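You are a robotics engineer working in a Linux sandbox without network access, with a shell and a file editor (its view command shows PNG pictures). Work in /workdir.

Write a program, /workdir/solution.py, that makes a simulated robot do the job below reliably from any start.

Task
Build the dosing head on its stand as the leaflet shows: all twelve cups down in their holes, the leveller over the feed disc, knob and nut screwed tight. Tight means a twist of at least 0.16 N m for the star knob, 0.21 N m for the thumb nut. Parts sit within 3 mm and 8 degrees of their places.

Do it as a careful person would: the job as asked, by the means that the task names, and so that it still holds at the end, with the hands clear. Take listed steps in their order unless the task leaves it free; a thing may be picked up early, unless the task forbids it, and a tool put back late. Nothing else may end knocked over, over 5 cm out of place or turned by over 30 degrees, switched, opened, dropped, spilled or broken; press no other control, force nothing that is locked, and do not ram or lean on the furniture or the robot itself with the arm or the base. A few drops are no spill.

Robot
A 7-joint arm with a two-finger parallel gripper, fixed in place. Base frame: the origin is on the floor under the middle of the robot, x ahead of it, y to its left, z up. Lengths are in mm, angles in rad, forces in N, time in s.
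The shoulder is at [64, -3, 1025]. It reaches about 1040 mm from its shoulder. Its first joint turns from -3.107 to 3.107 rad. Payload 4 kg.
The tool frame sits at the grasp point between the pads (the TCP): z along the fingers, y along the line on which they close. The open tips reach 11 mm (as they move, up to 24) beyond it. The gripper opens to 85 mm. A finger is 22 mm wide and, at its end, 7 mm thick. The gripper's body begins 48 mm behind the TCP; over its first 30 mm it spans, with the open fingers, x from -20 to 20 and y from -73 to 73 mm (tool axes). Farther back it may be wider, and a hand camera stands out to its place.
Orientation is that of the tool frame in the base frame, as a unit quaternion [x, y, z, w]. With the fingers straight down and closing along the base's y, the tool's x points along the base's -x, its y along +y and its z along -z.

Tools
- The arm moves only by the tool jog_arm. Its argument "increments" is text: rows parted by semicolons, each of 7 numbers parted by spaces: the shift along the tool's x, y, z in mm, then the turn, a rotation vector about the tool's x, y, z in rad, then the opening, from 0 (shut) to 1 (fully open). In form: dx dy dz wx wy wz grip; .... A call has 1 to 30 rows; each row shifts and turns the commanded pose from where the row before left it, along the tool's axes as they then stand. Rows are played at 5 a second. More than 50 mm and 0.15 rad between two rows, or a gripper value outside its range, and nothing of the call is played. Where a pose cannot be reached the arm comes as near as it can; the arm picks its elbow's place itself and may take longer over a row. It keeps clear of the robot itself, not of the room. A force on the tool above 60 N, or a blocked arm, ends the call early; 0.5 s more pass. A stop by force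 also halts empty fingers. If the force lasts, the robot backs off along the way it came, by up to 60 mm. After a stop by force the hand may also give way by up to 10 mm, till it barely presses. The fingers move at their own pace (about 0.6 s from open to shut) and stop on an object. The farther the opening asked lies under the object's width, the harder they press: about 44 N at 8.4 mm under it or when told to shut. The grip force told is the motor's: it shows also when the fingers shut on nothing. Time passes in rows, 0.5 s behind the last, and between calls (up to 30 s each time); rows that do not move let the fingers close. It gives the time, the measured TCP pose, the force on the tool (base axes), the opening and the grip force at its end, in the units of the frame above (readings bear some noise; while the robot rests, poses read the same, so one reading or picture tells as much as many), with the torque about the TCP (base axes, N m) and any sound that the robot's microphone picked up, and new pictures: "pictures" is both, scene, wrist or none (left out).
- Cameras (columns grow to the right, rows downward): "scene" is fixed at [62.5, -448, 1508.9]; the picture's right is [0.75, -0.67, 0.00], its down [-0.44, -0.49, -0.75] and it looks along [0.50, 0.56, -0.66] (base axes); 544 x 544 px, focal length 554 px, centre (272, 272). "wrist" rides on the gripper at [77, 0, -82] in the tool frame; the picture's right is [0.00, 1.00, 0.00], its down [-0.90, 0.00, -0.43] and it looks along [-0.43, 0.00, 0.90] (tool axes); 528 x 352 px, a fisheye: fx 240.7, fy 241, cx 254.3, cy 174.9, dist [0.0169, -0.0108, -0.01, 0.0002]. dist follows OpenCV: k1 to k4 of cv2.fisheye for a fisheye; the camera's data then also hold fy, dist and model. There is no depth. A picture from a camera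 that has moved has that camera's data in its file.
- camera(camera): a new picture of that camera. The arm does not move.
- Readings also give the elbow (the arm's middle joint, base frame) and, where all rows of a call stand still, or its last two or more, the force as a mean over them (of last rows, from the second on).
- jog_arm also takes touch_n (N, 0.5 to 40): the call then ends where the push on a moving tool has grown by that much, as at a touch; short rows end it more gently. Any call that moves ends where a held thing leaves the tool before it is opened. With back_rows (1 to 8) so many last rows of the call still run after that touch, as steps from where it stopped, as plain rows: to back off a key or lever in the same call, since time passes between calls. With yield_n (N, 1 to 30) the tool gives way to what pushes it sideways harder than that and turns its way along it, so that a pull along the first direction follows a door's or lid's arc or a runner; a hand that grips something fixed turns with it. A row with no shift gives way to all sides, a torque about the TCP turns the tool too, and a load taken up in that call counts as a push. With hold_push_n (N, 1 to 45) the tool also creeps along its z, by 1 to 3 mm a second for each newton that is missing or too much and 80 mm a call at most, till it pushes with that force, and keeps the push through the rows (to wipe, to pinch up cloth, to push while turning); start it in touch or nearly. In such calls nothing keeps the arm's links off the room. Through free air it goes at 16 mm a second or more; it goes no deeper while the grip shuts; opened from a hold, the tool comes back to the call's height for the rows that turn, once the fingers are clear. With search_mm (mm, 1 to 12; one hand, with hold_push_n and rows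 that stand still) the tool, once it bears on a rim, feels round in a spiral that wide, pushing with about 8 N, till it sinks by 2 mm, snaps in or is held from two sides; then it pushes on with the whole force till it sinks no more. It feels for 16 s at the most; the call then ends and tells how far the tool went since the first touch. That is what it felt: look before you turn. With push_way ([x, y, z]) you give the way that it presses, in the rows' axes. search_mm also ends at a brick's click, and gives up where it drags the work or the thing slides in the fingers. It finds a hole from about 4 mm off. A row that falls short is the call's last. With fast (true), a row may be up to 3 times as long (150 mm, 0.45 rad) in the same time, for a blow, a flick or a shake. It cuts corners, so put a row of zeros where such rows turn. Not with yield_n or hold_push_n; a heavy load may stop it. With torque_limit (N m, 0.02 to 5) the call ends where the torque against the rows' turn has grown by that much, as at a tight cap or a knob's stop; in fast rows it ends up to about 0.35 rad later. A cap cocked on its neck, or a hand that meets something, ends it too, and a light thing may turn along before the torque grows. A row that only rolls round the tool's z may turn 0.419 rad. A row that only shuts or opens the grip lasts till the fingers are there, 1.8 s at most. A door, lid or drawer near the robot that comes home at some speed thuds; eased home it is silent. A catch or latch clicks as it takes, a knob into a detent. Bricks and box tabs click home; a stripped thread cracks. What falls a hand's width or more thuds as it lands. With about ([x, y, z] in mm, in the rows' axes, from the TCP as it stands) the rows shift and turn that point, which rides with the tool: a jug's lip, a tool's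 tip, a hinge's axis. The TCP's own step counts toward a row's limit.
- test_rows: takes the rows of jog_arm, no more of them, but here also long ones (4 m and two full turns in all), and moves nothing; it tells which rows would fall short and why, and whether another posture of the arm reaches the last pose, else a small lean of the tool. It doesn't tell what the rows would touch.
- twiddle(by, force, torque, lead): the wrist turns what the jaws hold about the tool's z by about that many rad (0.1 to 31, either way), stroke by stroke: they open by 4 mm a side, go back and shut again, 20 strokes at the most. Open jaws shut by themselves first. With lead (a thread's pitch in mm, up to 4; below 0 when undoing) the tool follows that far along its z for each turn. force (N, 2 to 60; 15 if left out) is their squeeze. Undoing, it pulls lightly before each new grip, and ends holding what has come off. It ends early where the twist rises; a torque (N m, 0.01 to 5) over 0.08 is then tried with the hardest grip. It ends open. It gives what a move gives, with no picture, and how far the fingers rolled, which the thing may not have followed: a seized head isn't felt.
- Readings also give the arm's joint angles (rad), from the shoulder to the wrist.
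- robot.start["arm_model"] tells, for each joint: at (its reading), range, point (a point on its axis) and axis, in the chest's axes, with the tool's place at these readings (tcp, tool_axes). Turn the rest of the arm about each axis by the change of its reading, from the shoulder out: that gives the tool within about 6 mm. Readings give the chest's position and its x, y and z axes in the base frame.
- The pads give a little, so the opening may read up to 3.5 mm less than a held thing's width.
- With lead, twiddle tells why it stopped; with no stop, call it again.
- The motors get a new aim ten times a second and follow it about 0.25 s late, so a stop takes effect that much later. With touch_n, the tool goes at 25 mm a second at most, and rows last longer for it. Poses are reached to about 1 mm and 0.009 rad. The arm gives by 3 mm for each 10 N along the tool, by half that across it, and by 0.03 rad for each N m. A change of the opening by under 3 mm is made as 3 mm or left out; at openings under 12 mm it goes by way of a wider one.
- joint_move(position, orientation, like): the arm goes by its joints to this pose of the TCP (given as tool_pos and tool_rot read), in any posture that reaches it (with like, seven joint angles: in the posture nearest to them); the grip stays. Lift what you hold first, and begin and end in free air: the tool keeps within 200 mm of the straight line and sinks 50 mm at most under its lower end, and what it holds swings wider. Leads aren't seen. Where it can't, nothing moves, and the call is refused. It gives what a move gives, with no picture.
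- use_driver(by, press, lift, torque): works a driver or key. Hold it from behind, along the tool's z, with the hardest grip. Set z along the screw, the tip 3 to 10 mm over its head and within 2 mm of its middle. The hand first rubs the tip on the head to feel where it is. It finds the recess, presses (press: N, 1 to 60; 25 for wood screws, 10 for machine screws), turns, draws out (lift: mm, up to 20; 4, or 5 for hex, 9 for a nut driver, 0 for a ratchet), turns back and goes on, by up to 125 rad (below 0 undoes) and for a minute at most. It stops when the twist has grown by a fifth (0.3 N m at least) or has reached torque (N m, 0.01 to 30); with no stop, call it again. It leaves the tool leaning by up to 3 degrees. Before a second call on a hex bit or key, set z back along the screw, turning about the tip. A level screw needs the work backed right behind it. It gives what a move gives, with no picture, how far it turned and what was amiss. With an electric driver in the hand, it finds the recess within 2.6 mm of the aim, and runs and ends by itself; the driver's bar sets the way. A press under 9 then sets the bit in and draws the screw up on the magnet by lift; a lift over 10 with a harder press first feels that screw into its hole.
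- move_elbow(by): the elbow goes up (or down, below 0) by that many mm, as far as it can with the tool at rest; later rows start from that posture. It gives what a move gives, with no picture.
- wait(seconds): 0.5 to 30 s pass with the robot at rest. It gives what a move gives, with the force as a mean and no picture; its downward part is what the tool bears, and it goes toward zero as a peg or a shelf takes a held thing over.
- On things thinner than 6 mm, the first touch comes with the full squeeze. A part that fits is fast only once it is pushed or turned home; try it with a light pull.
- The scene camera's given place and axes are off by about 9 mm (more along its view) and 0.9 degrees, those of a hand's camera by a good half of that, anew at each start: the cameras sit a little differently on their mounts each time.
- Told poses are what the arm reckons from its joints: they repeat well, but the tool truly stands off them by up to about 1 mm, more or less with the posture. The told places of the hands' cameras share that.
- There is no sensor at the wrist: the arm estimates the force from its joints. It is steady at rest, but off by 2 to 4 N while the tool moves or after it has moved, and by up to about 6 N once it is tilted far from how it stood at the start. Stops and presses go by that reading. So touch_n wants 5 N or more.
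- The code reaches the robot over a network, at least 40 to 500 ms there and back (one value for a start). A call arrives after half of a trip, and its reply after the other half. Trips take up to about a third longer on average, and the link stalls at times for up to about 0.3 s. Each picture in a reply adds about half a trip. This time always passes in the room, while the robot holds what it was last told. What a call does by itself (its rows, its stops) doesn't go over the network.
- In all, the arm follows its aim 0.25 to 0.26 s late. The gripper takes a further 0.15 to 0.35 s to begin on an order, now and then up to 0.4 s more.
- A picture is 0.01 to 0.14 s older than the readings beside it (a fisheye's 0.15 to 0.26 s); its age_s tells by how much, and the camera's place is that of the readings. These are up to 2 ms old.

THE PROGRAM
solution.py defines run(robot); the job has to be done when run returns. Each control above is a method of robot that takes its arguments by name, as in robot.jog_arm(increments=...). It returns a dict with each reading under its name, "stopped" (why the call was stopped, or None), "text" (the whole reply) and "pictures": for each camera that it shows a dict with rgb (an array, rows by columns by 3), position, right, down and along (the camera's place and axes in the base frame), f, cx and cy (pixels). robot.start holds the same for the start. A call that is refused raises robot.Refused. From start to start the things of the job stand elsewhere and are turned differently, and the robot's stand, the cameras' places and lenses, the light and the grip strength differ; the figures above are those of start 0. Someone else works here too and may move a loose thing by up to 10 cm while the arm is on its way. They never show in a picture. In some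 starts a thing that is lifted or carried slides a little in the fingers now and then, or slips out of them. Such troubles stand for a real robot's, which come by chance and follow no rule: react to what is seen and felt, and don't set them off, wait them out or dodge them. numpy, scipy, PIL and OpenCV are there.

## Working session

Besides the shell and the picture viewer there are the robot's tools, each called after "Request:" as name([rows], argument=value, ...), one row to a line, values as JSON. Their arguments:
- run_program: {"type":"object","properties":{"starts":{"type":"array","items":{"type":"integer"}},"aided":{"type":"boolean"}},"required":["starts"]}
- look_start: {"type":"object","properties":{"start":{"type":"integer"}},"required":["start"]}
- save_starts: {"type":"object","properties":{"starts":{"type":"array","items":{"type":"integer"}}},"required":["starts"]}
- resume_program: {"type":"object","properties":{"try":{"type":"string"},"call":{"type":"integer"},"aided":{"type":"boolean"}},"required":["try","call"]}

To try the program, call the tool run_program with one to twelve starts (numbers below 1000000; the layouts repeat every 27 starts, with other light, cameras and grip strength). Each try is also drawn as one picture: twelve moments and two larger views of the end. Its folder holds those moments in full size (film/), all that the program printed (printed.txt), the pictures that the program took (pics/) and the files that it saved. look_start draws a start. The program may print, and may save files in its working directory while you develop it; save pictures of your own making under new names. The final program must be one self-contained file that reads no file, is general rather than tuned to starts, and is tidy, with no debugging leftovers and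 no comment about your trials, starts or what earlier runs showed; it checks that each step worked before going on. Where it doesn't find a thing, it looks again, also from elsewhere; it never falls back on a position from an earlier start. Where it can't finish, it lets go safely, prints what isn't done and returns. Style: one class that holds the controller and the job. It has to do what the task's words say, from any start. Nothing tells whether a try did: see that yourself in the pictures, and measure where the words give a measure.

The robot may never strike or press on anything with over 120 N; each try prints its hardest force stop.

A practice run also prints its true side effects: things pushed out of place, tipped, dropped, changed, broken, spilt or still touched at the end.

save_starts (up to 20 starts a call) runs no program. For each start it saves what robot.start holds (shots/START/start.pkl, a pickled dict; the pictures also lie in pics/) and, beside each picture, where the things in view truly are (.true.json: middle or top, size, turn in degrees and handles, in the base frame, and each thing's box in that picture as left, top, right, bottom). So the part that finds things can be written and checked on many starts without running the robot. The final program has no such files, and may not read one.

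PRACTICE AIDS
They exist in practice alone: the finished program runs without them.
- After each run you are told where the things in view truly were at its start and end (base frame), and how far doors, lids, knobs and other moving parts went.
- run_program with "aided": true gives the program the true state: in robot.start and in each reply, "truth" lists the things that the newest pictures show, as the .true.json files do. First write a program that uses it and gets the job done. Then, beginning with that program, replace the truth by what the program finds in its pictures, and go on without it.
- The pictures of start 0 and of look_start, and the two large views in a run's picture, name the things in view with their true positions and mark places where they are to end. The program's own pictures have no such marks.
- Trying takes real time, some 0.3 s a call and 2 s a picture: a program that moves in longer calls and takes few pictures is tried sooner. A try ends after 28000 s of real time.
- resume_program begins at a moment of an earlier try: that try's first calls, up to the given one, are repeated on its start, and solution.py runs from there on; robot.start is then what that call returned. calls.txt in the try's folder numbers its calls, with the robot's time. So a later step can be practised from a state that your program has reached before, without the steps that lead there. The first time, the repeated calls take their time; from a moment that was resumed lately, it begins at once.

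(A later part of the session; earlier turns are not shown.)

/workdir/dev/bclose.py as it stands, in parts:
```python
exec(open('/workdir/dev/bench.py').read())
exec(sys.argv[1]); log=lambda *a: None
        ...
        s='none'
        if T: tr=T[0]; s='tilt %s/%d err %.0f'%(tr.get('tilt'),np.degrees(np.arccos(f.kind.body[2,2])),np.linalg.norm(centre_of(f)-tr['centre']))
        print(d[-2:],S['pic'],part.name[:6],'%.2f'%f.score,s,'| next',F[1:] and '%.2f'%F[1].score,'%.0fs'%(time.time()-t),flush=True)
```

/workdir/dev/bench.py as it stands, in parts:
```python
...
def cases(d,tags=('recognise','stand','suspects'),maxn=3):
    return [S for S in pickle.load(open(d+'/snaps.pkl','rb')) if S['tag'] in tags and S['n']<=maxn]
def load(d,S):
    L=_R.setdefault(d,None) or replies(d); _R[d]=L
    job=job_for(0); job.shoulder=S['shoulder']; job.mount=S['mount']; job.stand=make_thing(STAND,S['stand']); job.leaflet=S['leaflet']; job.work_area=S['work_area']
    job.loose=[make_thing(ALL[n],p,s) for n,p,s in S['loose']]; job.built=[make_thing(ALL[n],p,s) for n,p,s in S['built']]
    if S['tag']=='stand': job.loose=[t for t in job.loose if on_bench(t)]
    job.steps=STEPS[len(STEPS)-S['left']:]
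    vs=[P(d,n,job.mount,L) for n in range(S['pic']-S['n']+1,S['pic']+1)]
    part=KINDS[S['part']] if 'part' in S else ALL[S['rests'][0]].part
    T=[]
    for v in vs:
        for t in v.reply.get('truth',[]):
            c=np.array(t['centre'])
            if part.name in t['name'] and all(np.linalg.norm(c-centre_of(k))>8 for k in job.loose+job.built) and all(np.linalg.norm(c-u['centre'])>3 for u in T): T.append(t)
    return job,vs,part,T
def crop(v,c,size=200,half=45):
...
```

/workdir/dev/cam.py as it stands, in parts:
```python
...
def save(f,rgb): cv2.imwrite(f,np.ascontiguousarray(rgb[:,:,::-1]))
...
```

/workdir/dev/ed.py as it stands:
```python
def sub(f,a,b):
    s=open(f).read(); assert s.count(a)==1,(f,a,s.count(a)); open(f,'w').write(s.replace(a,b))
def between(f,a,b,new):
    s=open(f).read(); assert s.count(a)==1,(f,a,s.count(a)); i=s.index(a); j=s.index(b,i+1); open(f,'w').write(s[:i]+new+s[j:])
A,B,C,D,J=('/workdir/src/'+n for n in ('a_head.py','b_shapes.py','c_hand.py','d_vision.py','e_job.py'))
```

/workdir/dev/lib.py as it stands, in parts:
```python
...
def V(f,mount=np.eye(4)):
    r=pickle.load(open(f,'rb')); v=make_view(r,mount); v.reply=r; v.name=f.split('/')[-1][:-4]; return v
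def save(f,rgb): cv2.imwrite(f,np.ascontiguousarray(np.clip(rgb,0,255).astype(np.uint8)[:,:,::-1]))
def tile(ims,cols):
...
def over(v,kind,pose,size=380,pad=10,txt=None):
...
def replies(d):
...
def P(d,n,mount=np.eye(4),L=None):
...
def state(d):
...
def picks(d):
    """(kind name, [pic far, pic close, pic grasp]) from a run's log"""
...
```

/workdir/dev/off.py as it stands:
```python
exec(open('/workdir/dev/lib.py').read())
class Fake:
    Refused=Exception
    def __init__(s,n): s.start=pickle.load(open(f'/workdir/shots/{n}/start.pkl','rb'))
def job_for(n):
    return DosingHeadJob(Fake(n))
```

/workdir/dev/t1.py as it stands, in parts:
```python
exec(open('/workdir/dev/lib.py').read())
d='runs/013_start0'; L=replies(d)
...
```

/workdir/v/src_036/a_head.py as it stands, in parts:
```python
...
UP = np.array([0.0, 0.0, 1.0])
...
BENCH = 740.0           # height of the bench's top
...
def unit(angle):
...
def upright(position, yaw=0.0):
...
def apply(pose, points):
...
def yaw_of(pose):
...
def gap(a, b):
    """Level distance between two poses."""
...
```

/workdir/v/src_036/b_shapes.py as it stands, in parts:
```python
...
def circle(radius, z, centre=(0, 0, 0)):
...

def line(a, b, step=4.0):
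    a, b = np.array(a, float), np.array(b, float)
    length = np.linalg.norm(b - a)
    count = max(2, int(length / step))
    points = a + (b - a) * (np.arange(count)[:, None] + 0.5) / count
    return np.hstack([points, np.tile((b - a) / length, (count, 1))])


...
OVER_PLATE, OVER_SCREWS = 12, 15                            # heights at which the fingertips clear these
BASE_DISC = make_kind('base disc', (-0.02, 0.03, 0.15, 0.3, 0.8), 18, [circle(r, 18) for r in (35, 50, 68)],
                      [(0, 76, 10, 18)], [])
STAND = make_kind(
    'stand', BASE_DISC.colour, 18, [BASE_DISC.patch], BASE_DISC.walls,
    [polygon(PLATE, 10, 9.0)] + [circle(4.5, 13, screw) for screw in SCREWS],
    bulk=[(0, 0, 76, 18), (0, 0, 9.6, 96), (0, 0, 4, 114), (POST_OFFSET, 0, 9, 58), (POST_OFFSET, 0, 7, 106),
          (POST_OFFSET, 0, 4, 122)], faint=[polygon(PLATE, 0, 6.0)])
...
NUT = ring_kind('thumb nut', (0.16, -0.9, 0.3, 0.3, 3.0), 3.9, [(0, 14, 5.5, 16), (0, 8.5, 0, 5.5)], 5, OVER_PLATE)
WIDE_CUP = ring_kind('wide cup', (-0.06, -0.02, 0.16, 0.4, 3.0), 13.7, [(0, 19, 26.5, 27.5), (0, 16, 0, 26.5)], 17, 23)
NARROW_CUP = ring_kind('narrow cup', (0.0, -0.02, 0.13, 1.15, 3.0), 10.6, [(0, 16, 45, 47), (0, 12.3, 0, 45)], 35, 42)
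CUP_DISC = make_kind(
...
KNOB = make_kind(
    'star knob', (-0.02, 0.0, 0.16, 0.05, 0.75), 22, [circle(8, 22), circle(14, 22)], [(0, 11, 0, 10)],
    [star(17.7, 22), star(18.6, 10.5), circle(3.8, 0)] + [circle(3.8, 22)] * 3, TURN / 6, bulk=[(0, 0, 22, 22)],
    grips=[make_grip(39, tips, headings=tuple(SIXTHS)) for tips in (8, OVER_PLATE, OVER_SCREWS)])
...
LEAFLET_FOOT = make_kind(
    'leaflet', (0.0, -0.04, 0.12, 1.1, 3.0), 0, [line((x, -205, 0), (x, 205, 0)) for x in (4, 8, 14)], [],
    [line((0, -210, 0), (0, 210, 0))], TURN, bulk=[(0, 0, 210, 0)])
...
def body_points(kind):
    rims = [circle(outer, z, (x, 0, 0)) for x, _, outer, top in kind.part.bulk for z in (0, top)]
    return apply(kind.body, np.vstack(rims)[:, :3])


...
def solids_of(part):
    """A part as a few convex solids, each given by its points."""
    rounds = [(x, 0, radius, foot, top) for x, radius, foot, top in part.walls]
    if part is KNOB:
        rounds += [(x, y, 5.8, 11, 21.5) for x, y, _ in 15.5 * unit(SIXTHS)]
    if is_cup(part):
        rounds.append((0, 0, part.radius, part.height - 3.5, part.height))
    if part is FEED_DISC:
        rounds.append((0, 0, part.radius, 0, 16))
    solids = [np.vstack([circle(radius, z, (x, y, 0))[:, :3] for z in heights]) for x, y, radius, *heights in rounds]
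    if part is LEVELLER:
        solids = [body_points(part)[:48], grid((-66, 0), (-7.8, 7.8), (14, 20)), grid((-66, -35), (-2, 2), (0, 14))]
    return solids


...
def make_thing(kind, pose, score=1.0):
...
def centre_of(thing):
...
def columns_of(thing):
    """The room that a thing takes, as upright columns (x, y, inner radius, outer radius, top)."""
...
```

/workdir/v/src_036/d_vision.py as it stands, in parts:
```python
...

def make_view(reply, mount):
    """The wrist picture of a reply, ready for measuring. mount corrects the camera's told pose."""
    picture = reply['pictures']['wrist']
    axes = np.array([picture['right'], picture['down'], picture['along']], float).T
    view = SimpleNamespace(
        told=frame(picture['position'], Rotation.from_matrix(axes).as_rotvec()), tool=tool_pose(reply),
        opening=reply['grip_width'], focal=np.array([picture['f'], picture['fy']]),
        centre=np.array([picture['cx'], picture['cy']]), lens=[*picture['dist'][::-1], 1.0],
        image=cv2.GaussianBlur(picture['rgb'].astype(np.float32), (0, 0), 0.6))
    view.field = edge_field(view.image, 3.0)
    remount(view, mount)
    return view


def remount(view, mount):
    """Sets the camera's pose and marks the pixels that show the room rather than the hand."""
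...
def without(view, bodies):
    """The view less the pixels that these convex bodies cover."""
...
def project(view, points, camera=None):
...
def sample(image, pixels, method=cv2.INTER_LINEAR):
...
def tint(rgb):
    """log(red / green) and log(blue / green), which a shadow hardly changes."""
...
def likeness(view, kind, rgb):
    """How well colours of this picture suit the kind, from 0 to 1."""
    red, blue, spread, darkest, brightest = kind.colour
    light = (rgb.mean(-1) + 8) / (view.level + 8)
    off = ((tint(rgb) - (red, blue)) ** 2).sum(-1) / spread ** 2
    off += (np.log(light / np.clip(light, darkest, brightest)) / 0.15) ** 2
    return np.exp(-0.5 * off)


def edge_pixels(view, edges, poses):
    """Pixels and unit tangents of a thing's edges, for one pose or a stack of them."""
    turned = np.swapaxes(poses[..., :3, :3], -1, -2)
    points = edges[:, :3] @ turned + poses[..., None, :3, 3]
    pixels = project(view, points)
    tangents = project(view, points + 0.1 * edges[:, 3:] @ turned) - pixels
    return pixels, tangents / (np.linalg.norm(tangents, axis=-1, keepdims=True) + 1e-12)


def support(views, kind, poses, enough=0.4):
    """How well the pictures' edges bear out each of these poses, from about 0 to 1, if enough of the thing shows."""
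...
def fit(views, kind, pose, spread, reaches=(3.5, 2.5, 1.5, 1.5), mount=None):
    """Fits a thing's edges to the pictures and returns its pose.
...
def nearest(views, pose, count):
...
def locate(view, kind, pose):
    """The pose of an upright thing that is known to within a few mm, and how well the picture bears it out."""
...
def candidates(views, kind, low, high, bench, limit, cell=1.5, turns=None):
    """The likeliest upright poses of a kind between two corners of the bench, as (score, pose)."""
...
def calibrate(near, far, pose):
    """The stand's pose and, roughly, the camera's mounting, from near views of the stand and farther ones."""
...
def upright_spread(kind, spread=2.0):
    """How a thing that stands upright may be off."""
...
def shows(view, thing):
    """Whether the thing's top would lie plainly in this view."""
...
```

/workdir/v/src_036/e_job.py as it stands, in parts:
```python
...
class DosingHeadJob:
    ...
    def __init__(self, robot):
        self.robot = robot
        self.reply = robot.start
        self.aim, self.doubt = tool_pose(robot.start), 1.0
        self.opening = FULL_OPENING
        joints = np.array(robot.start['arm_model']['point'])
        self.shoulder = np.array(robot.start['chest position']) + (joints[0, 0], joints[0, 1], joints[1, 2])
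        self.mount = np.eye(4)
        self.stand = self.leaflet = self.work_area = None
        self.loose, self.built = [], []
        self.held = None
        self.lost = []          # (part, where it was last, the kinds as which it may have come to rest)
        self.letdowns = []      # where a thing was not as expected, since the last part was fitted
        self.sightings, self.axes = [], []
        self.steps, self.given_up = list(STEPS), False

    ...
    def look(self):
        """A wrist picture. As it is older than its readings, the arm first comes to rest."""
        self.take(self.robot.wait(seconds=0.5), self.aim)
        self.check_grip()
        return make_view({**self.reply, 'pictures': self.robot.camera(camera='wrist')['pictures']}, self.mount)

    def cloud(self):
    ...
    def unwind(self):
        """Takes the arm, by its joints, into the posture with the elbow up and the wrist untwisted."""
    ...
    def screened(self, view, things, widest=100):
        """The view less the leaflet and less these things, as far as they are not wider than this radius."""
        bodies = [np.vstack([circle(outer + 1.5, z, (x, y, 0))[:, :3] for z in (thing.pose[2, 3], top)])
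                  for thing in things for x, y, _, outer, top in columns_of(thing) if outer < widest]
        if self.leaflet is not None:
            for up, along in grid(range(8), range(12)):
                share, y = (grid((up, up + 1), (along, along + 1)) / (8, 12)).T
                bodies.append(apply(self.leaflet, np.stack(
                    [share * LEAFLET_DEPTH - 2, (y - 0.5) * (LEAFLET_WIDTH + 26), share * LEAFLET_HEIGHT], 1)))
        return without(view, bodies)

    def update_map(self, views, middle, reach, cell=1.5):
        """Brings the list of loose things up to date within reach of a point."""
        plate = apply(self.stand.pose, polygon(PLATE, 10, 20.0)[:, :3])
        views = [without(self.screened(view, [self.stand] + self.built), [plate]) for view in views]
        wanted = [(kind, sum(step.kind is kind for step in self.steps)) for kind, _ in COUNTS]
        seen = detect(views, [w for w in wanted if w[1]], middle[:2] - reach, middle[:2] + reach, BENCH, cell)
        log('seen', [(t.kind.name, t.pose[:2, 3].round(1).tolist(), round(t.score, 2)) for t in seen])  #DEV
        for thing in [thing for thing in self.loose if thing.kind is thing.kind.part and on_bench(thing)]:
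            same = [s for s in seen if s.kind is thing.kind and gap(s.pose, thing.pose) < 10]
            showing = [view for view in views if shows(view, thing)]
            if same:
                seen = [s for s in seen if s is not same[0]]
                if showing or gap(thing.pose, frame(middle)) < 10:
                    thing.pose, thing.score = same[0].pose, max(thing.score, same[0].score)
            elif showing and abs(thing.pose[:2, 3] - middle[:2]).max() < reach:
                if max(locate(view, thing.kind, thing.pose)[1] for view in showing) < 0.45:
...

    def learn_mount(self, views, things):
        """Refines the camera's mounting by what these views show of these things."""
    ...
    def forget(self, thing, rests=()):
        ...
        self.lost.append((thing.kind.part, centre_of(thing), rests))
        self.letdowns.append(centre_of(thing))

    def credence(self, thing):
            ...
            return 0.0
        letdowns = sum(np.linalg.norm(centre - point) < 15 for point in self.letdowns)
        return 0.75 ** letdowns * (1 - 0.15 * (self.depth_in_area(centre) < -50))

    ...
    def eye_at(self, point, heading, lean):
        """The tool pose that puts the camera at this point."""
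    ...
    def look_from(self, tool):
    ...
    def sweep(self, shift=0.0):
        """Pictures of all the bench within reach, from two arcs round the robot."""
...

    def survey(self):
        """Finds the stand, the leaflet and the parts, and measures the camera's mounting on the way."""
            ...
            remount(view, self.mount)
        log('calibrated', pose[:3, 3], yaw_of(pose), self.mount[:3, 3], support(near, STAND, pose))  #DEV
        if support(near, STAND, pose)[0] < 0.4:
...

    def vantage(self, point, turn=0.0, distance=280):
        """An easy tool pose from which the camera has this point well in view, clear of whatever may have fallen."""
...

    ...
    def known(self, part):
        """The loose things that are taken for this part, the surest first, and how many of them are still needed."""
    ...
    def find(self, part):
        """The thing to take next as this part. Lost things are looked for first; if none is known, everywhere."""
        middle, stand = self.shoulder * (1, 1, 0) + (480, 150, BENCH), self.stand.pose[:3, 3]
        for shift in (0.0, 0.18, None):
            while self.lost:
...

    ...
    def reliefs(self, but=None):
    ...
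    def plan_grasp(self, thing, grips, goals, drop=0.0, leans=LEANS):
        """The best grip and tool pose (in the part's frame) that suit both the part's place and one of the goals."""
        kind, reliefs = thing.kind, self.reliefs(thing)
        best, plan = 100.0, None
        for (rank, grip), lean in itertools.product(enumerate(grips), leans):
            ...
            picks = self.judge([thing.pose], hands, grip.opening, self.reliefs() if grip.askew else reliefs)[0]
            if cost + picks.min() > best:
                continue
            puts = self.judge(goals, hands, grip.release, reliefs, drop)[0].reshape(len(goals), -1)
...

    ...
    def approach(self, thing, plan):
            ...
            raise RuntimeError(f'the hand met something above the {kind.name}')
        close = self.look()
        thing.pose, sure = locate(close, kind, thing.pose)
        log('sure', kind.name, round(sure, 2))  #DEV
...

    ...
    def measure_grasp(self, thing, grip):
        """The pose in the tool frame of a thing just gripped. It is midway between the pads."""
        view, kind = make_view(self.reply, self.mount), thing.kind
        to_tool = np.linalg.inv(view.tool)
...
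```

```bash
cd /workdir && cat > /tmp/t3.py <<'E'
exec(open('/workdir/dev/bench.py').read())
log=lambda *a: None
ims=[]
for d in ('037_start224','037_start221'):
    d='runs/'+d; L=replies(d); S=state(d); S0=pickle.load(open(d+'/snaps.pkl','rb'))[0]
    pose=[p for n,p,s in S0['loose'] if n=='star knob'][0]
    ns=[p for n,p in picks(d) if n=='star knob'][0]
    if '224' in d: ns=[97,98,300]
    for n in ns:
        v=P(d,n,S['mount'],L); p,s=locate(v,KNOB,pose)
        c=crop(v,apply(pose,UP*11),220,70 if n!=ns[0] else 35); ims+= [c,over(v,KNOB,p,220,txt='%d %.2f'%(n,s))]
    full=P(d,ns[1],S['mount'],L).image
    ims2=globals().setdefault('F',[]); ims2.append(cv2.resize(full,(660,440)))
save('/tmp/a.png',np.vstack([tile(ims,6),np.hstack(F)]))
E
python3 /tmp/t3.py; for d in runs/037_*; do echo $d $(grep -m1 -o "('star knob[^)]*)" $d/log.txt | sed 's/.*\], //') $(grep -m1 'sure star knob' $d/log.txt) "min:" $(grep '^sure' $d/log.txt | grep -v knob | awk '{print $NF, $2}' | sort -n | head -2); done
```

```text
runs/037_start216 0.6) sure star knob 0.63 min: -0.04 cup 0.71 wide
runs/037_start217 0.64) sure star knob 0.57 min: 0.06 wide 0.73 wide
runs/037_start218 0.55) sure star knob 0.56 min: 0.08 wide 0.71 wide
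runs/037_start219 0.64) sure star knob 0.6 min: 0.06 thrust 0.73 wide
runs/037_start220 0.59) sure star knob 0.56 min: 0.02 dose 0.71 wide
runs/037_start221 0.6) sure star knob 0.6 min: 0.06 leveller 0.71 wide
runs/037_start222 0.55) sure star knob 0.53 min: 0.02 narrow 0.67 thumb
runs/037_start223 0.55) sure star knob 0.58 min: 0.2 thumb 0.72 narrow
runs/037_start224 0.43) sure star knob 0.18 min: 0.63 wide 0.66 wide
runs/037_start225 0.6) sure star knob 0.63 min: 0.04 narrow 0.72 wide
runs/037_start226 0.61) sure star knob 0.54 min: 0.4 toppled 0.49 toppled
runs/037_start227 0.52) sure star knob 0.6 min: 0.04 post 0.39 toppled
```

View /tmp/a.png

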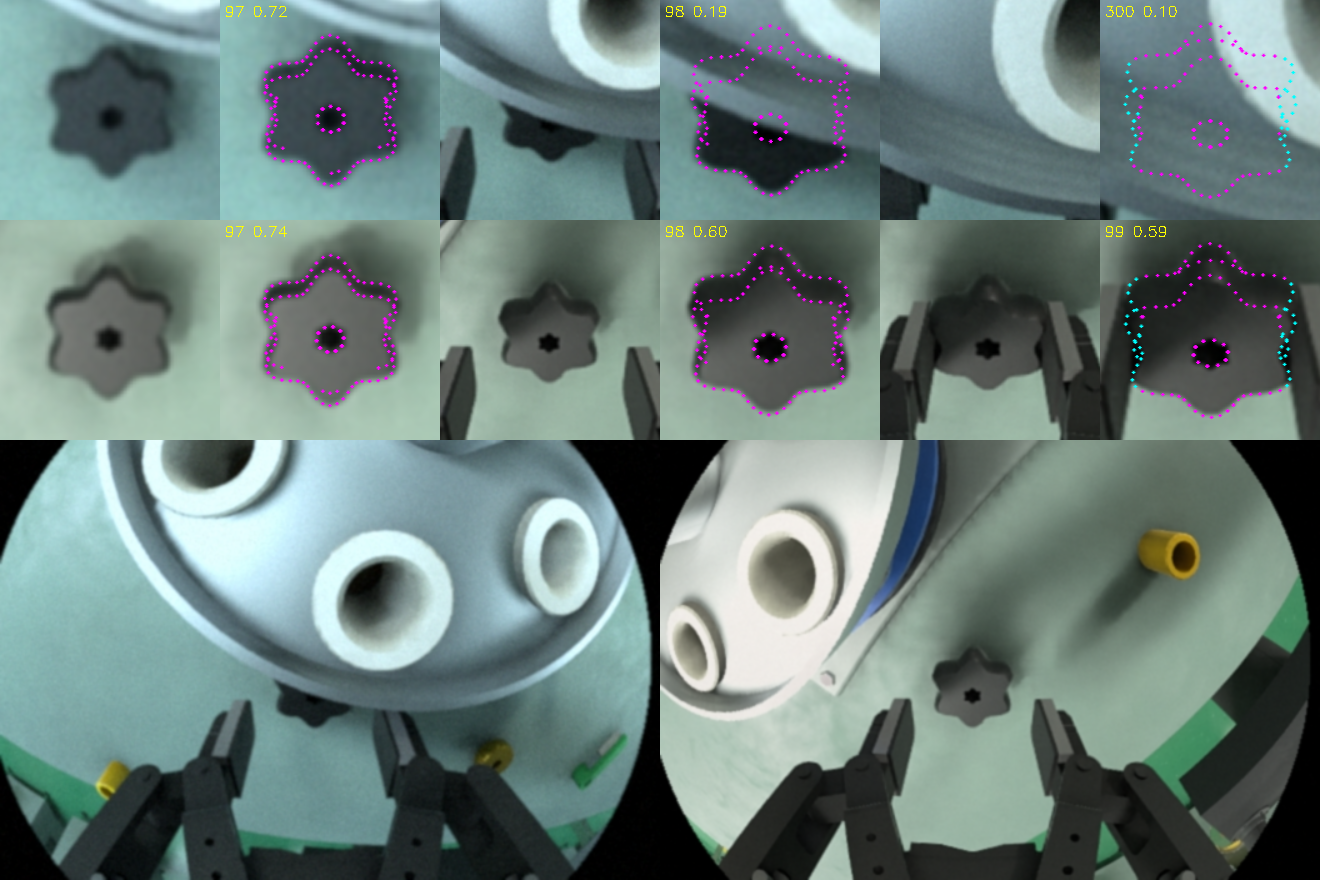

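```bash
cd /workdir && awk '/could not be/{p=1} p' runs/037_start226/log.txt | grep -E '^(plan|release|SETB|STEP)' | cut -c1-100 | head -24; cat > /tmp/t4.py <<'E'
exec(open('/workdir/dev/bench.py').read())
log=lambda *a: None
for d in sorted(glob.glob('runs/03[2-7]_*')):
    if '034' in d: continue
    L=replies(d); S=pickle.load(open(d+'/snaps.pkl','rb'))[0]
    vs=[P(d,n,S['mount'],L) for n in range(1,S['pic']+1)]
    def col(kind,poses,vs):
        o=[]
        for v in vs:
            for p in poses:
                if shows(v,make_thing(kind,p)): o.append(np.median(tint(sample(v.image,project(v,apply(p,kind.patch)))),axis=0))
        return np.median(o,axis=0) if o else np.zeros(2)*np.nan
    b=np.array([np.median(tint(v.image[v.clear>0]),axis=0) for v in vs])
    st=[l for l in open(d+'/log.txt') if l.startswith('stand')][0][8:12]
    print(d[5:],st,'bench',np.median(b,0),b[-4:].std(0),'disc',col(BASE_DISC,[S['stand']],vs[-4:]),*[col(KINDS[k],[p for n,p,s in S['loose'] if n==k],vs) for k in ('star knob','narrow cup','wide cup')], min((round(s,2),n) for n,p,s in S['loose']),len(S['loose']))
E
python3 /tmp/t4.py
```

```text
SETBACK the wide cup could not be taken 
plan toppled wide cup 100.0 None
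plan toppled wide cup 26.6 (0.3, 27.5, 9.5)
release [646.1 483.7 740. ] 0.0 0.0
plan toppled wide cup 100.0 None
plan toppled wide cup 26.6 (0.3, 27.5, 9.5)
release [646.1 483.7 740. ] 0.0 0.0
SETBACK the wide cup slipped out of the fingers 
plan toppled wide cup 100.0 None
plan toppled wide cup 27.0 (0.39, 27.5, 9.5)
release [638.  538.4 740. ] 0.0 0.0
plan toppled wide cup 100.0 None
plan toppled wide cup 26.8 (0.39, 27.5, 9.5)
release [638.  538.4 740. ] 0.0 0.0
plan toppled wide cup 100.0 None
plan toppled wide cup 26.8 (0.39, 27.5, 9.5)
release [638.  538.4 740. ] 0.0 0.0
plan toppled wide cup 100.0 None
plan toppled wide cup 26.8 (0.39, 27.5, 9.5)
release [638.  538.4 740. ] 0.0 0.0
SETBACK the wide cup slipped out of the fingers 
plan toppled wide cup 100.0 None
plan toppled wide cup 27.3 (0.48, 27.5, 9.5)
release [638.  538.4 740. ] 0.0 0.0
032_start25 0.80 bench [-0.08 -0.06] [0.01 0.  ] disc [0.01 0.01] [ 0.   -0.01] [-0.   -0.01] [-0.02 -0.02] (0.57, 'post sleeve') 20
032_start31 0.72 bench [-0.11 -0.05] [0. 0.] disc [-0.01  0.03] [-0.  0.] [ 0.01 -0.02] [-0.06 -0.02] (0.63, 'wide cup') 20
032_start40 0.81 bench [-0.16 -0.04] [0.01 0.  ] disc [-0.05  0.04] [-0.05  0.01] [-0.01  0.  ] [-0.08 -0.02] (0.56, 'star knob') 20
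033_start41 0.62 bench [-0.16 -0.07] [0.01 0.  ] disc [-0.05  0.01] [-0.04 -0.01] [-0.01 -0.02] [-0.09 -0.04] (0.51, 'thrust bush') 20
033_start47 0.64 bench [-0.09 -0.06] [0. 0.] disc [-0.    0.02] [-0.01 -0.01] [-0.   -0.01] [-0.03 -0.03] (0.61, 'star knob') 19
033_start58 0.75 bench [-0.13 -0.06] [0. 0.] disc [-0.03  0.02] [-0.02 -0.  ] [ 0.01 -0.01] [-0.07 -0.04] (0.67, 'post sleeve') 20
035_start60 0.85 bench [-0.14 -0.05] [0.01 0.  ] disc [-0.04  0.03] [-0.04  0.01] [-0. -0.] [-0.07 -0.02] (0.55, 'post sleeve') 20
035_start68 0.88 bench [-0.13 -0.06] [0.01 0.  ] disc [-0.02  0.02] [-0. -0.] [ 0.01 -0.02] [-0.06 -0.03] (0.48, 'thrust bush') 20
035_start74 0.83 bench [-0.14 -0.06] [0.01 0.01] disc [-0.03  0.02] [-0.03 -0.  ] [-0. -0.] [-0.03 -0.01] (0.48, 'post sleeve') 20
036_start78 0.58 bench [-0.13 -0.05] [0.01 0.  ] disc [-0.03  0.02] [-0.02  0.  ] [ 0.01 -0.02] [ 0.   -0.01] (0.53, 'wide cup') 20
037_start216 0.62 bench [-0.14 -0.09] [0.01 0.01] disc [-0.03 -0.01] [-0.04 -0.03] [-0. -0.] [-0.06 -0.05] (0.6, 'star knob') 20
037_start217 0.63 bench [-0.18 -0.07] [0.01 0.  ] disc [-0.08  0.01] [-0.08 -0.01] [-0.04 -0.  ] [-0.1  -0.04] (0.63, 'thumb nut') 20
037_start218 0.78 bench [-0.13 -0.07] [0.01 0.01] disc [-0.02  0.  ] [-0.01 -0.02] [-0.   -0.01] [-0.06 -0.05] (0.55, 'star knob') 20
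037_start219 0.81 bench [-0.16 -0.05] [0.01 0.  ] disc [-0.06  0.02] [-0.06  0.  ] [-0.03  0.01] [-0.09 -0.03] (0.64, 'star knob') 20
037_start220 0.43 bench [-0.18  0.01] [0. 0.] disc [-0.07  0.1 ] [-0.06  0.07] [-0.02  0.01] [-0.1   0.02] (0.59, 'star knob') 20
037_start221 0.63 bench [-0.15 -0.1 ] [0.01 0.  ] disc [-0.04 -0.02] [-0.05 -0.04] [ 0.   -0.03] [-0.07 -0.06] (0.6, 'star knob') 20
037_start222 0.58 bench [-0.1  -0.12] [0.01 0.01] disc [ 0.01 -0.04] [ 0.   -0.07] [ 0.01 -0.04] [-0.02 -0.08] (0.55, 'star knob') 20
037_start223 0.48 bench [-0.11 -0.09] [0.01 0.  ] disc [-0.   -0.01] [ 0.   -0.04] [ 0.   -0.04] [-0.05 -0.06] (0.55, 'star knob') 20
037_start224 0.43 bench [-0.28 -0.01] [0.01 0.  ] disc [-0.18  0.07] [-0.2   0.05] [-0.14  0.01] [-0.21  0.02] (0.43, 'star knob') 20
037_start225 0.84 bench [-0.13 -0.04] [0.02 0.  ] disc [-0.03  0.04] [-0.02  0.01] [-0.   -0.02] [-0.06 -0.02] (0.6, 'star knob') 20
037_start226 0.75 bench [-0.04 -0.08] [0. 0.] disc [ 0.02 -0.01] [ 0.03 -0.04] [ 0.02 -0.01] [-0.04 -0.05] (0.43, 'post sleeve') 20
037_start227 0.41 bench [-0.13 -0.05] [0. 0.] disc [-0.04  0.03] [-0.02  0.  ] [-0.02 -0.01] [-0.06 -0.01] (0.52, 'post sleeve') 20
```

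```bash
cd /workdir && cat > /tmp/t5.py <<'E'
exec(open('/workdir/dev/bench.py').read())
log=lambda *a: None
import collections
stat=collections.defaultdict(list)
for d in sorted(glob.glob('runs/03[2-7]_*')):
    if '034' in d: continue
    L=replies(d); S=pickle.load(open(d+'/snaps.pkl','rb'))[0]
    vs=[P(d,n,S['mount'],L) for n in range(1,S['pic']+1)]
    def col(kind,p,vs):
        o=[]
        for v in vs:
            if shows(v,make_thing(kind,p)):
                rgb=sample(v.image,project(v,apply(p,kind.patch))); o.append([*np.median(tint(rgb),axis=0),np.median((rgb.mean(-1)+8)/(v.level+8))])
        return np.median(o,axis=0) if o else None
    ref=col(BASE_DISC,S['stand'],vs[-4:]); cast=np.array([*(ref[:2]-(-0.025,0.02)),0])
    for n,p,s in S['loose']:
        c=col(KINDS[n],p,vs)
        if c is not None: stat[n].append([*c,*(c-cast)[:2],s])
        if s<0.53: print('  ',d[5:],n,round(s,2),p[:2,3].round(),c,sum(shows(v,make_thing(KINDS[n],p)) for v in vs))
    far=[P(d,n,np.eye(4),L) for n in range(1,S['pic']-3)]; middle=S['shoulder']+(480,150,0)
    f=candidates(far,BASE_DISC,middle[:2]-700,middle[:2]+700,BENCH,30,cell=3.0)
    nxt=[s for s,p in f if gap(p,f[0][1])>60][:1]
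    if f[0][0]<0.6: print(d[5:],'stand %.2f'%f[0][0],'err %.0f'%gap(f[0][1],S['stand']),'next',np.round(nxt,2),col(BASE_DISC,S['stand'],vs[:-4]),S['mount'][:3,3],Rotation.from_matrix(S['mount'][:3,:3]).as_rotvec()*57)
for n,v in stat.items():
    v=np.array(v); print(n,KINDS[n].colour,'\n    lo',v.min(0),'med',np.median(v,0),'hi',v.max(0))
E
python3 /tmp/t5.py
```

```text
   033_start41 thrust bush 0.51 [680. 250.] [ 0.02 -0.19  1.35] 5
   035_start68 star knob 0.52 [485. 356.] [-0.  -0.   0.8] 3
   035_start68 thrust bush 0.48 [679. 250.] [ 0.03 -0.11  1.33] 5
   035_start74 post sleeve 0.48 [679. 328.] [ 0.01 -0.45  1.  ] 2
   036_start78 wide cup 0.53 [184. 569.] None 0
036_start78 stand 0.59 err 3 next [0.28] None [  3.83  -1.18 -10.21] [-0.08  0.21  0.41]
037_start220 stand 0.43 err 1 next [0.25] None [  2.45   2.62 -14.23] [0.25 0.63 0.1 ]
037_start222 stand 0.59 err 5 next [0.28] None [-3.4   2.65 -6.  ] [-0.42 -0.37 -0.13]
037_start223 stand 0.48 err 2 next [0.25] None [ -2.26   2.02 -12.7 ] [-0.18  0.16  0.33]
   037_start224 wide cup 0.52 [442. 552.] [-0.22  0.02  0.83] 2
   037_start224 wide cup 0.47 [345. 286.] [-0.23  0.02  0.92] 3
   037_start224 wide cup 0.46 [348. 580.] [-0.23  0.02  0.78] 2
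   037_start224 star knob 0.43 [448. 263.] [-0.2   0.05  0.48] 5
037_start224 stand 0.44 err 5 next [0.24] [-0.18  0.07  0.6 ] [ 0.23  0.79 -6.69] [0.04 0.61 0.14]
   037_start226 post sleeve 0.43 [614. 384.] [ 0.02 -0.19  1.34] 5
   037_start227 post sleeve 0.52 [470. 153.] [ 0.02 -0.41  1.41] 3
   037_start227 star knob 0.52 [634. 302.] [-0.02  0.    0.75] 5
037_start227 stand 0.42 err 3 next [0.23] None [  1.35   3.46 -18.91] [ 0.22 -0.17 -0.33]
feed disc (-0.03, 0.0, 0.14, 0.85, 3.0) 
    lo [-0.21 -0.04  0.95 -0.07 -0.05  1.47] med [-0.04 -0.    1.23 -0.02  0.    1.77] hi [0.   0.05 1.47 0.01 0.01 1.81]
cup disc (-0.42, 0.36, 0.28, 0.3, 3.0) 
    lo [-0.68  0.19  0.84 -0.52  0.2   1.67] med [-0.37  0.35  0.97 -0.38  0.33  1.73] hi [-0.25  0.45  1.11 -0.25  0.44  1.77]
narrow cup (0.0, -0.02, 0.13, 1.15, 3.0) 
    lo [-0.14 -0.07  1.22 -0.04 -0.07  0.54] med [-0.   -0.01  1.54  0.01 -0.01  0.9 ] hi [0.02 0.04 2.22 0.04 0.03 0.94]
thumb nut (0.16, -0.9, 0.3, 0.3, 3.0) 
    lo [ 0.02 -1.01  0.56  0.1  -0.98  0.63] med [ 0.17 -0.93  0.84  0.18 -0.93  0.74] hi [ 0.22 -0.76  1.04  0.2  -0.76  0.86]
wide cup (-0.06, -0.02, 0.16, 0.4, 3.0) 
    lo [-0.23 -0.09  0.7  -0.11 -0.06  0.46] med [-0.05 -0.03  1.08 -0.05 -0.03  0.77] hi [0.   0.06 1.51 0.02 0.04 0.87]
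dose spacer (0.9, -0.05, 0.4, 0.3, 3.0) 
    lo [ 0.53 -0.12  0.76  0.52 -0.08  0.64] med [ 0.83 -0.06  0.96  0.88 -0.07  0.79] hi [ 1.03  0.01  1.26  1.01 -0.03  0.88]
thrust bush (0.3, -0.55, 0.25, 0.3, 3.0) 
    lo [ 0.02 -0.59  0.59  0.03 -0.53  0.48] med [ 0.26 -0.48  0.81  0.28 -0.47  0.69] hi [ 0.33 -0.11  1.35  0.31 -0.11  0.85]
leveller (-0.7, -0.46, 0.28, 0.3, 3.0) 
    lo [-0.88 -0.55  0.77 -0.8  -0.5   0.55] med [-0.72 -0.47  0.83 -0.71 -0.47  0.72] hi [-0.53 -0.38  0.97 -0.53 -0.38  0.79]
star knob (-0.02, 0.0, 0.16, 0.05, 0.75) 
    lo [-0.2  -0.07  0.45 -0.04 -0.01  0.43] med [-0.02 -0.    0.55 -0.02 -0.    0.6 ] hi [ 0.03  0.07  0.8  -0.01  0.01  0.68]
post sleeve (0.08, -0.8, 0.35, 0.5, 3.0) 
    lo [-0.09 -0.72  1.   -0.02 -0.73  0.43] med [ 0.05 -0.62  1.2   0.06 -0.62  0.68] hi [ 0.1  -0.19  1.45  0.1  -0.16  0.79]
```

```bash
cd /workdir && python3 - <<'E'
exec(open('dev/ed.py').read())
# white balance
sub(D,'''def make_view(reply, mount):
    """The wrist picture of a reply, ready for measuring. mount corrects the camera's told pose."""''',
'''def make_view(reply, mount, balance):
    """The wrist picture of a reply, ready for measuring. mount corrects the camera's told pose, balance its colours."""''')
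sub(D,"lens=[*picture['dist'][::-1], 1.0],\n","lens=[*picture['dist'][::-1], 1.0], balance=balance,\n")
sub(D,"off = ((tint(rgb) - (red, blue)) ** 2)","off = ((tint(np.minimum(rgb * view.balance, 255)) - (red, blue)) ** 2)")
sub(D,'''def edge_pixels(view, edges, poses):''','''def white_balance(views, stand):
    """The gains for red, green and blue that make the stand's disc look as grey as it is."""
    tints = np.vstack([tint(sample(view.image, project(view, apply(stand, BASE_DISC.patch)))) for view in views])
    red, blue = np.exp(np.clip(BASE_DISC.colour[:2] - np.median(tints, axis=0), -0.3, 0.3))
    return np.array([red, 1.0, blue]) / min(red, 1.0, blue)


def edge_pixels(view, edges, poses):''')
sub(B,"(-0.02, 0.03, 0.15, 0.3, 0.8)","(-0.025, 0.02, 0.25, 0.3, 0.8)")
sub(B,"(-0.02, 0.0, 0.16, 0.05, 0.75)","(-0.02, 0.0, 0.16, 0.05, 0.82)")
sub(J,"        self.mount = np.eye(4)\n","        self.mount, self.balance = np.eye(4), np.ones(3)\n")
sub(J,"        return make_view({**self.reply, 'pictures': self.robot.camera(camera='wrist')['pictures']}, self.mount)\n",
"        pictures = self.robot.camera(camera='wrist')['pictures']\n        return make_view({**self.reply, 'pictures': pictures}, self.mount, self.balance)\n")
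between(J,"    def survey(self):","    def vantage(",'''    def find_stand(self):
        """Pictures of the bench, and the rough place of the stand. The camera's height is not yet well known."""
        views, middle = [], self.bench_middle[:2]
        for shift in (0.0, 0.18):
            views += self.sweep(shift)
            found = [item for height in (-20, -10, 0, 10, 20)
                     for item in candidates(views, BASE_DISC, middle - 700, middle + 700, BENCH + height, 1, cell=3.0)]
            score, rough = max(found, key=lambda item: item[0], default=(0, None))
            log('stand', [round(item[0], 2) for item in found])  #DEV
            if score > 0.35:
                return views, upright((*rough[:2, 3], BENCH))
        raise RuntimeError('the stand was not found')

    def survey(self):
        """Finds the stand, the leaflet and the parts, and measures the camera's mounting and colours on the way."""
        self.unwind()
        views, rough = self.find_stand()
        bearing = self.bearing(rough[:3, 3])
        near = []
        for turn, lean, aside, height in ((0, 0.44, 0, 270), (1.5, 0, 80, 260), (2.4, 0, 50, 260), (-1.5, 0, 80, 260)):
            point = rough[:3, 3] + aside * unit(bearing + turn) + UP * height
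            near.append(self.look_from(self.eye_at(point, bearing + turn, lean)))
        pose, self.mount = calibrate(near, [view for view in views if gap(view.camera, rough) < 350], rough)
        log('calibrated', pose[:3, 3], yaw_of(pose), self.mount[:3, 3], support(near, STAND, pose))  #DEV
        if support(near, STAND, pose)[0] < 0.4:
            raise RuntimeError('the stand could not be measured')
        self.stand, self.balance = make_thing(STAND, pose), white_balance(near, pose)
        views += near
        for view in views:
            view.balance = self.balance
            remount(view, self.mount)
        behind = pose[:2, 3] + 170 * unit(bearing)[:2]
        found = candidates(views, LEAFLET_FOOT, behind - 200, behind + 200, BENCH, 1, 3.0, (bearing - 1, bearing + 1))
        log('leaflet', [(s, p[:2, 3], np.degrees(yaw_of(p))) for s, p in found])  #DEV
        self.leaflet = found[0][1] if found and found[0][0] > 0.3 else None
        self.update_map(views, self.bench_middle, 700, cell=2.0)
        self.learn_mount(views, self.loose)
        self.stand.pose = fit(near, STAND, pose, upright_spread(STAND)[:5] + [0.01])
        log('mount', len(self.sightings), self.mount[:3, 3], self.stand.pose[:2, 3], self.balance)  #DEV
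        self.work_area = cv2.convexHull(np.array([t.pose[:2, 3] for t in self.loose + [self.stand]], np.float32))

''')
sub(J,"        self.mount, self.balance =","        self.bench_middle = self.shoulder * (1, 1, 0) + (480, 150, BENCH)       # of what the sweeps cover\n        self.mount, self.balance =")
sub(J,"        middle, stand = self.shoulder * (1, 1, 0) + (480, 150, BENCH), self.stand.pose[:3, 3]\n","        middle, stand = self.bench_middle, self.stand.pose[:3, 3]\n")
# occlusion
sub(B,'''def line(a, b, step=4.0):''','''def drum(x, y, radius, foot, top):
    """The points of an upright cylinder's two rims."""
    return np.vstack([circle(radius, z, (x, y, 0))[:, :3] for z in (foot, top)])


def line(a, b, step=4.0):''')
sub(B,"""    rims = [circle(outer, z, (x, 0, 0)) for x, _, outer, top in kind.part.bulk for z in (0, top)]
    return apply(kind.body, np.vstack(rims)[:, :3])
""","""    return apply(kind.body, np.vstack([drum(x, 0, outer, 0, top) for x, _, outer, top in kind.part.bulk]))
""")
sub(B,"    solids = [np.vstack([circle(radius, z, (x, y, 0))[:, :3] for z in heights]) for x, y, radius, *heights in rounds]\n","    solids = [drum(*one) for one in rounds]\n")
sub(J,"""        bodies = [np.vstack([circle(outer + 1.5, z, (x, y, 0))[:, :3] for z in (thing.pose[2, 3], top)])
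""","""        bodies = [drum(x, y, outer + 1.5, thing.pose[2, 3], top)
""")
sub(J,'''    def update_map(self''','''    def view_on(self, view, thing):
        """The view less all that is higher than the thing, and so may hide it."""
        level = thing.pose[2, 3] + thing.kind.height
        columns = [column for other in [self.stand] + self.built + self.loose for column in columns_of(other)]
        return without(view, [drum(x, y, outer + 1, level, top) for x, y, _, outer, top in columns if top > level + 8])

    def update_map(self''')
sub(J,"""        close = self.look()
        thing.pose, sure""","""        close = self.view_on(self.look(), thing)
        if sample(close.clear, project(close, apply(thing.pose, kind.patch))).mean() < 0.4:     # too hidden to tell
            log('hidden')  #DEV
            return True
        thing.pose, sure""")
sub(J,"view, kind = make_view(self.reply, self.mount), thing.kind","view, kind = self.view_on(make_view(self.reply, self.mount, self.balance), thing), thing.kind")
# another grasp after a failed one
sub(J,"        self.letdowns = []      # where a thing was not as expected, since the last part was fitted\n","        self.letdowns = []      # (place, tool pose) where a thing was not as expected, since the last part was fitted\n")
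sub(J,"""        self.letdowns.append(centre_of(thing))
""","""        self.letdowns.append((centre_of(thing), self.tool))

    def tried(self, thing):
        \"\"\"The tool poses that came to nothing at the place of this thing.\"\"\"
        return [tool for place, tool in self.letdowns if np.linalg.norm(centre_of(thing) - place) < 15]
""")
sub(J,"""        letdowns = sum(np.linalg.norm(centre - point) < 15 for point in self.letdowns)
        return 0.75 ** letdowns * (""","""        return 0.75 ** len(self.tried(thing)) * (""")
sub(J,"        kind, reliefs = thing.kind, self.reliefs(thing)\n","        kind, reliefs, tried = thing.kind, self.reliefs(thing), self.tried(thing)\n")
sub(J,"""            if cost + picks.min() > best:
""","""            picks += 15 * sum(abs(thing.pose @ hands - tool)[:, :3, :3].max((1, 2)) < 0.35 for tool in tried)
            if cost + picks.min() > best:
""")
s=open('dev/lib.py').read().replace('make_view(r,mount)','make_view(r,mount,np.ones(3))'); open('dev/lib.py','w').write(s)
E
cat > dev/bsurvey.py <<'E'
# replays the survey of runs offline
exec(open('/workdir/dev/bench.py').read())
out=[]
log=lambda *a: out.append(a)
for d in sys.argv[1:]:
    L=replies(d); S=pickle.load(open(d+'/snaps.pkl','rb'))[0]; out.clear(); t=time.time()
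    vs=[P(d,n,np.eye(4),L) for n in range(1,S['pic']+1)]
    job=job_for(0); job.bench_middle=job.bench_middle+(S['shoulder']-job.shoulder)*(1,1,0); job.shoulder=S['shoulder']; job.unwind=lambda:None; job.sweep=lambda s: vs[:-4]; it=iter(vs[-4:]); job.look_from=lambda t: next(it)
    job.survey(); o={a[0]:a[1:] for a in out}
    print(d[5:],o['stand'][0],'%.2f'%o['calibrated'][-1][0],'leaf %.2f'%o['leaflet'][0][0][0],job.balance,'d %.2f'%gap(job.stand.pose,S['stand']),len(job.loose),sorted((round(t.score,2),t.kind.name) for t in job.loose)[:2],'%.0fs'%(time.time()-t),flush=True)
E
python3 dev/bsurvey.py runs/037_start22[02467] runs/035_start68 runs/033_start47 runs/036_start78
```

```text
037_start220 [0.78, 0.71, 0.47, 0.34, 0.32] 0.79 leaf 0.81 [1.13 1.08 1.  ] d 0.01 20 [(0.65, 'post sleeve'), (0.65, 'thrust bush')] 19s
037_start222 [0.73, 0.79, 0.63, 0.42, 0.33] 0.77 leaf 0.77 [1.   1.04 1.11] d 0.01 20 [(0.57, 'post sleeve'), (0.58, 'star knob')] 20s
037_start224 [0.63, 0.68, 0.57, 0.41, 0.32] 0.78 leaf 0.69 [1.22 1.05 1.  ] d 0.01 20 [(0.61, 'leveller'), (0.65, 'star knob')] 20s
037_start226 [0.57, 0.82, 0.78, 0.56, 0.43] 0.78 leaf 0.82 [1.   1.04 1.08] d 0.05 19 [(0.6, 'thrust bush'), (0.61, 'dose spacer')] 18s
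037_start227 [0.8, 0.56, 0.42, 0.38, 0.33] 0.76 leaf 0.79 [1.03 1.01 1.  ] d 0.01 20 [(0.53, 'post sleeve'), (0.57, 'star knob')] 19s
035_start68 [0.54, 0.71, 0.89, 0.79, 0.55] 0.77 leaf 0.79 [1. 1. 1.] d 0.00 20 [(0.48, 'thrust bush'), (0.54, 'star knob')] 17s
033_start47 [0.73, 0.8, 0.65, 0.45, 0.36] 0.75 leaf 0.77 [1.   1.02 1.03] d 0.00 19 [(0.63, 'star knob'), (0.65, 'dose spacer')] 21s
036_start78 [0.76, 0.74, 0.59, 0.43, 0.35] 0.79 leaf 0.85 [1. 1. 1.] d 0.03 20 [(0.56, 'wide cup'), (0.59, 'thrust bush')] 18s
```

```bash
cd /workdir && sed -i 's/for height in (-20, -10, 0, 10, 20)/for height in (-30, -20, -10, 0, 10)/' src/e_job.py && cat > /tmp/t6.py <<'E'
exec(open('/workdir/dev/bench.py').read())
ims=[]
for d,k in (('037_start226','post sleeve'),('035_start68','thrust bush'),('035_start74','post sleeve'),('037_start227','post sleeve')):
    d='runs/'+d; L=replies(d); S=pickle.load(open(d+'/snaps.pkl','rb'))[0]
    p=[p for n,p,s in S['loose'] if n==k][0]
    vs=nearest([P(d,n,S['mount'],L) for n in range(1,S['pic']+1)],p,8)
    ims+=[crop(v,apply(p,UP*12),160,24) for v in vs]
save('/tmp/a.png',tile(ims,8))
S=pickle.load(open('runs/033_start47/snaps.pkl','rb'))[0]
import collections; print(collections.Counter(n for n,p,s in S['loose']))
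E
python3 /tmp/t6.py
```

```text
Counter({'narrow cup': 6, 'wide cup': 6, 'feed disc': 1, 'cup disc': 1, 'thrust bush': 1, 'thumb nut': 1, 'leveller': 1, 'dose spacer': 1, 'star knob': 1})
```

View /tmp/a.png

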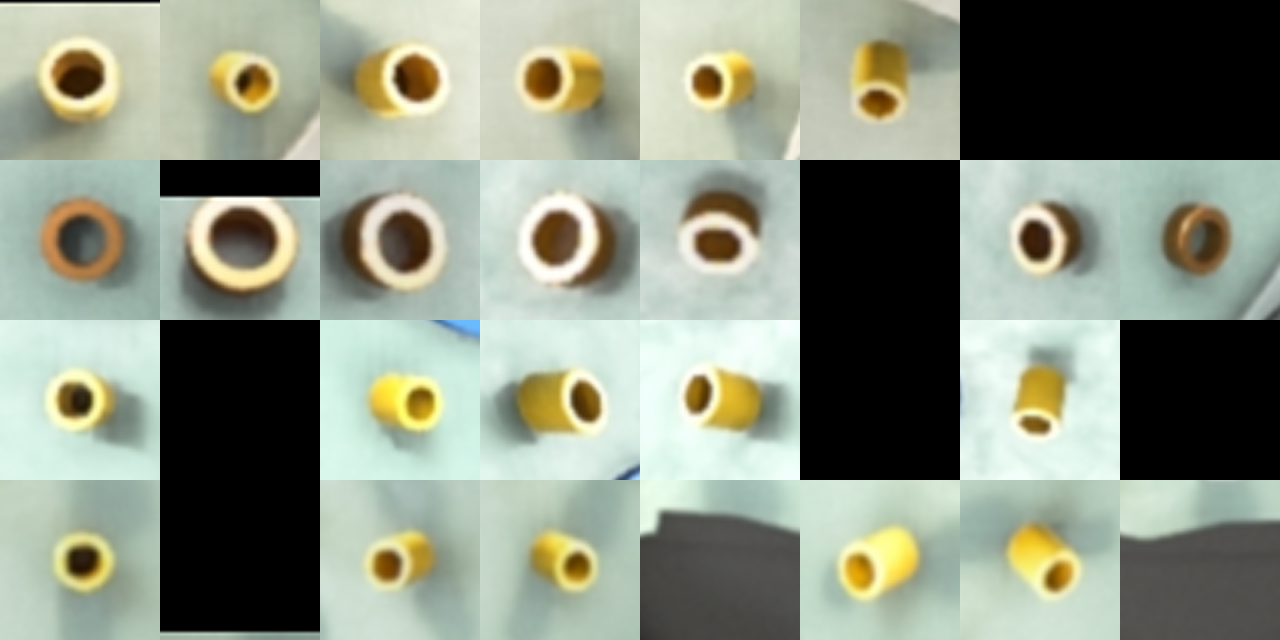

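```bash
cd /workdir && cat > /tmp/t7.py <<'E'
exec(open('/workdir/dev/bench.py').read())
for d in ('037_start226','035_start68','033_start41','035_start74','037_start227','037_start216','037_start219'):
  d='runs/'+d; L=replies(d); S=pickle.load(open(d+'/snaps.pkl','rb'))[0]
  VS=[P(d,n,S['mount'],L) for n in range(1,S['pic']+1)]
  for k,b in (('post sleeve',7.4),('thrust bush',10.1)):
    p=[p for n,p,s in S['loose'] if n==k][0]; K=KINDS[k]; o=[]
    for v in VS:
        if shows(v,make_thing(K,p)):
            rgb=sample(v.image,project(v,apply(p,circle(b-3,K.face)[:,:3]))); o.append(np.column_stack([tint(rgb),(rgb.mean(-1)+8)/(v.level+8),likeness(v,K,rgb)]))
    o=np.vstack(o); print(d[5:],k,*np.percentile(o,(20,50,80),axis=0)[:,:3],o[:,3].mean().round(2))
E
python3 /tmp/t7.py
```

```text
037_start226 post sleeve [ 0.39 -1.68  0.31] [ 0.44 -1.43  0.42] [ 0.52 -1.08  0.51] 0.1
037_start226 thrust bush [ 0.06 -0.7   0.22] [ 0.29 -0.35  0.28] [ 0.44 -0.16  0.37] 0.27
035_start68 post sleeve [ 0.27 -1.84  0.3 ] [ 0.35 -1.71  0.38] [ 0.38 -1.63  0.5 ] 0.01
035_start68 thrust bush [ 0.08 -0.71  0.29] [ 0.3  -0.42  0.33] [ 0.38 -0.15  0.46] 0.52
033_start41 post sleeve [ 0.25 -1.89  0.28] [ 0.3  -1.67  0.39] [ 0.33 -1.4   0.53] 0.04
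033_start41 thrust bush [-0.   -0.83  0.27] [ 0.29 -0.39  0.32] [ 0.42 -0.15  0.44] 0.36
035_start74 post sleeve [ 0.17 -1.64  0.31] [ 0.25 -1.1   0.39] [ 0.26 -0.71  0.52] 0.13
035_start74 thrust bush [-0.05 -0.71  0.25] [ 0.2  -0.47  0.33] [ 0.32 -0.11  0.44] 0.38
037_start227 post sleeve [ 0.24 -1.46  0.34] [ 0.32 -1.3   0.51] [ 0.37 -1.06  0.65] 0.17
037_start227 thrust bush [-0.06 -0.41  0.39] [ 0.14 -0.26  0.44] [ 0.27 -0.09  0.48] 0.44
037_start216 post sleeve [ 0.23 -1.93  0.33] [ 0.27 -1.71  0.37] [ 0.32 -1.37  0.59] 0.03
037_start216 thrust bush [ 0.03 -0.92  0.3 ] [ 0.13 -0.35  0.4 ] [ 0.35 -0.2   0.46] 0.33
037_start219 post sleeve [ 0.22 -1.92  0.35] [ 0.26 -1.79  0.39] [ 0.29 -1.59  0.49] 0.01
037_start219 thrust bush [-0.04 -0.48  0.31] [ 0.18 -0.3   0.45] [ 0.26 -0.12  0.55] 0.46
```

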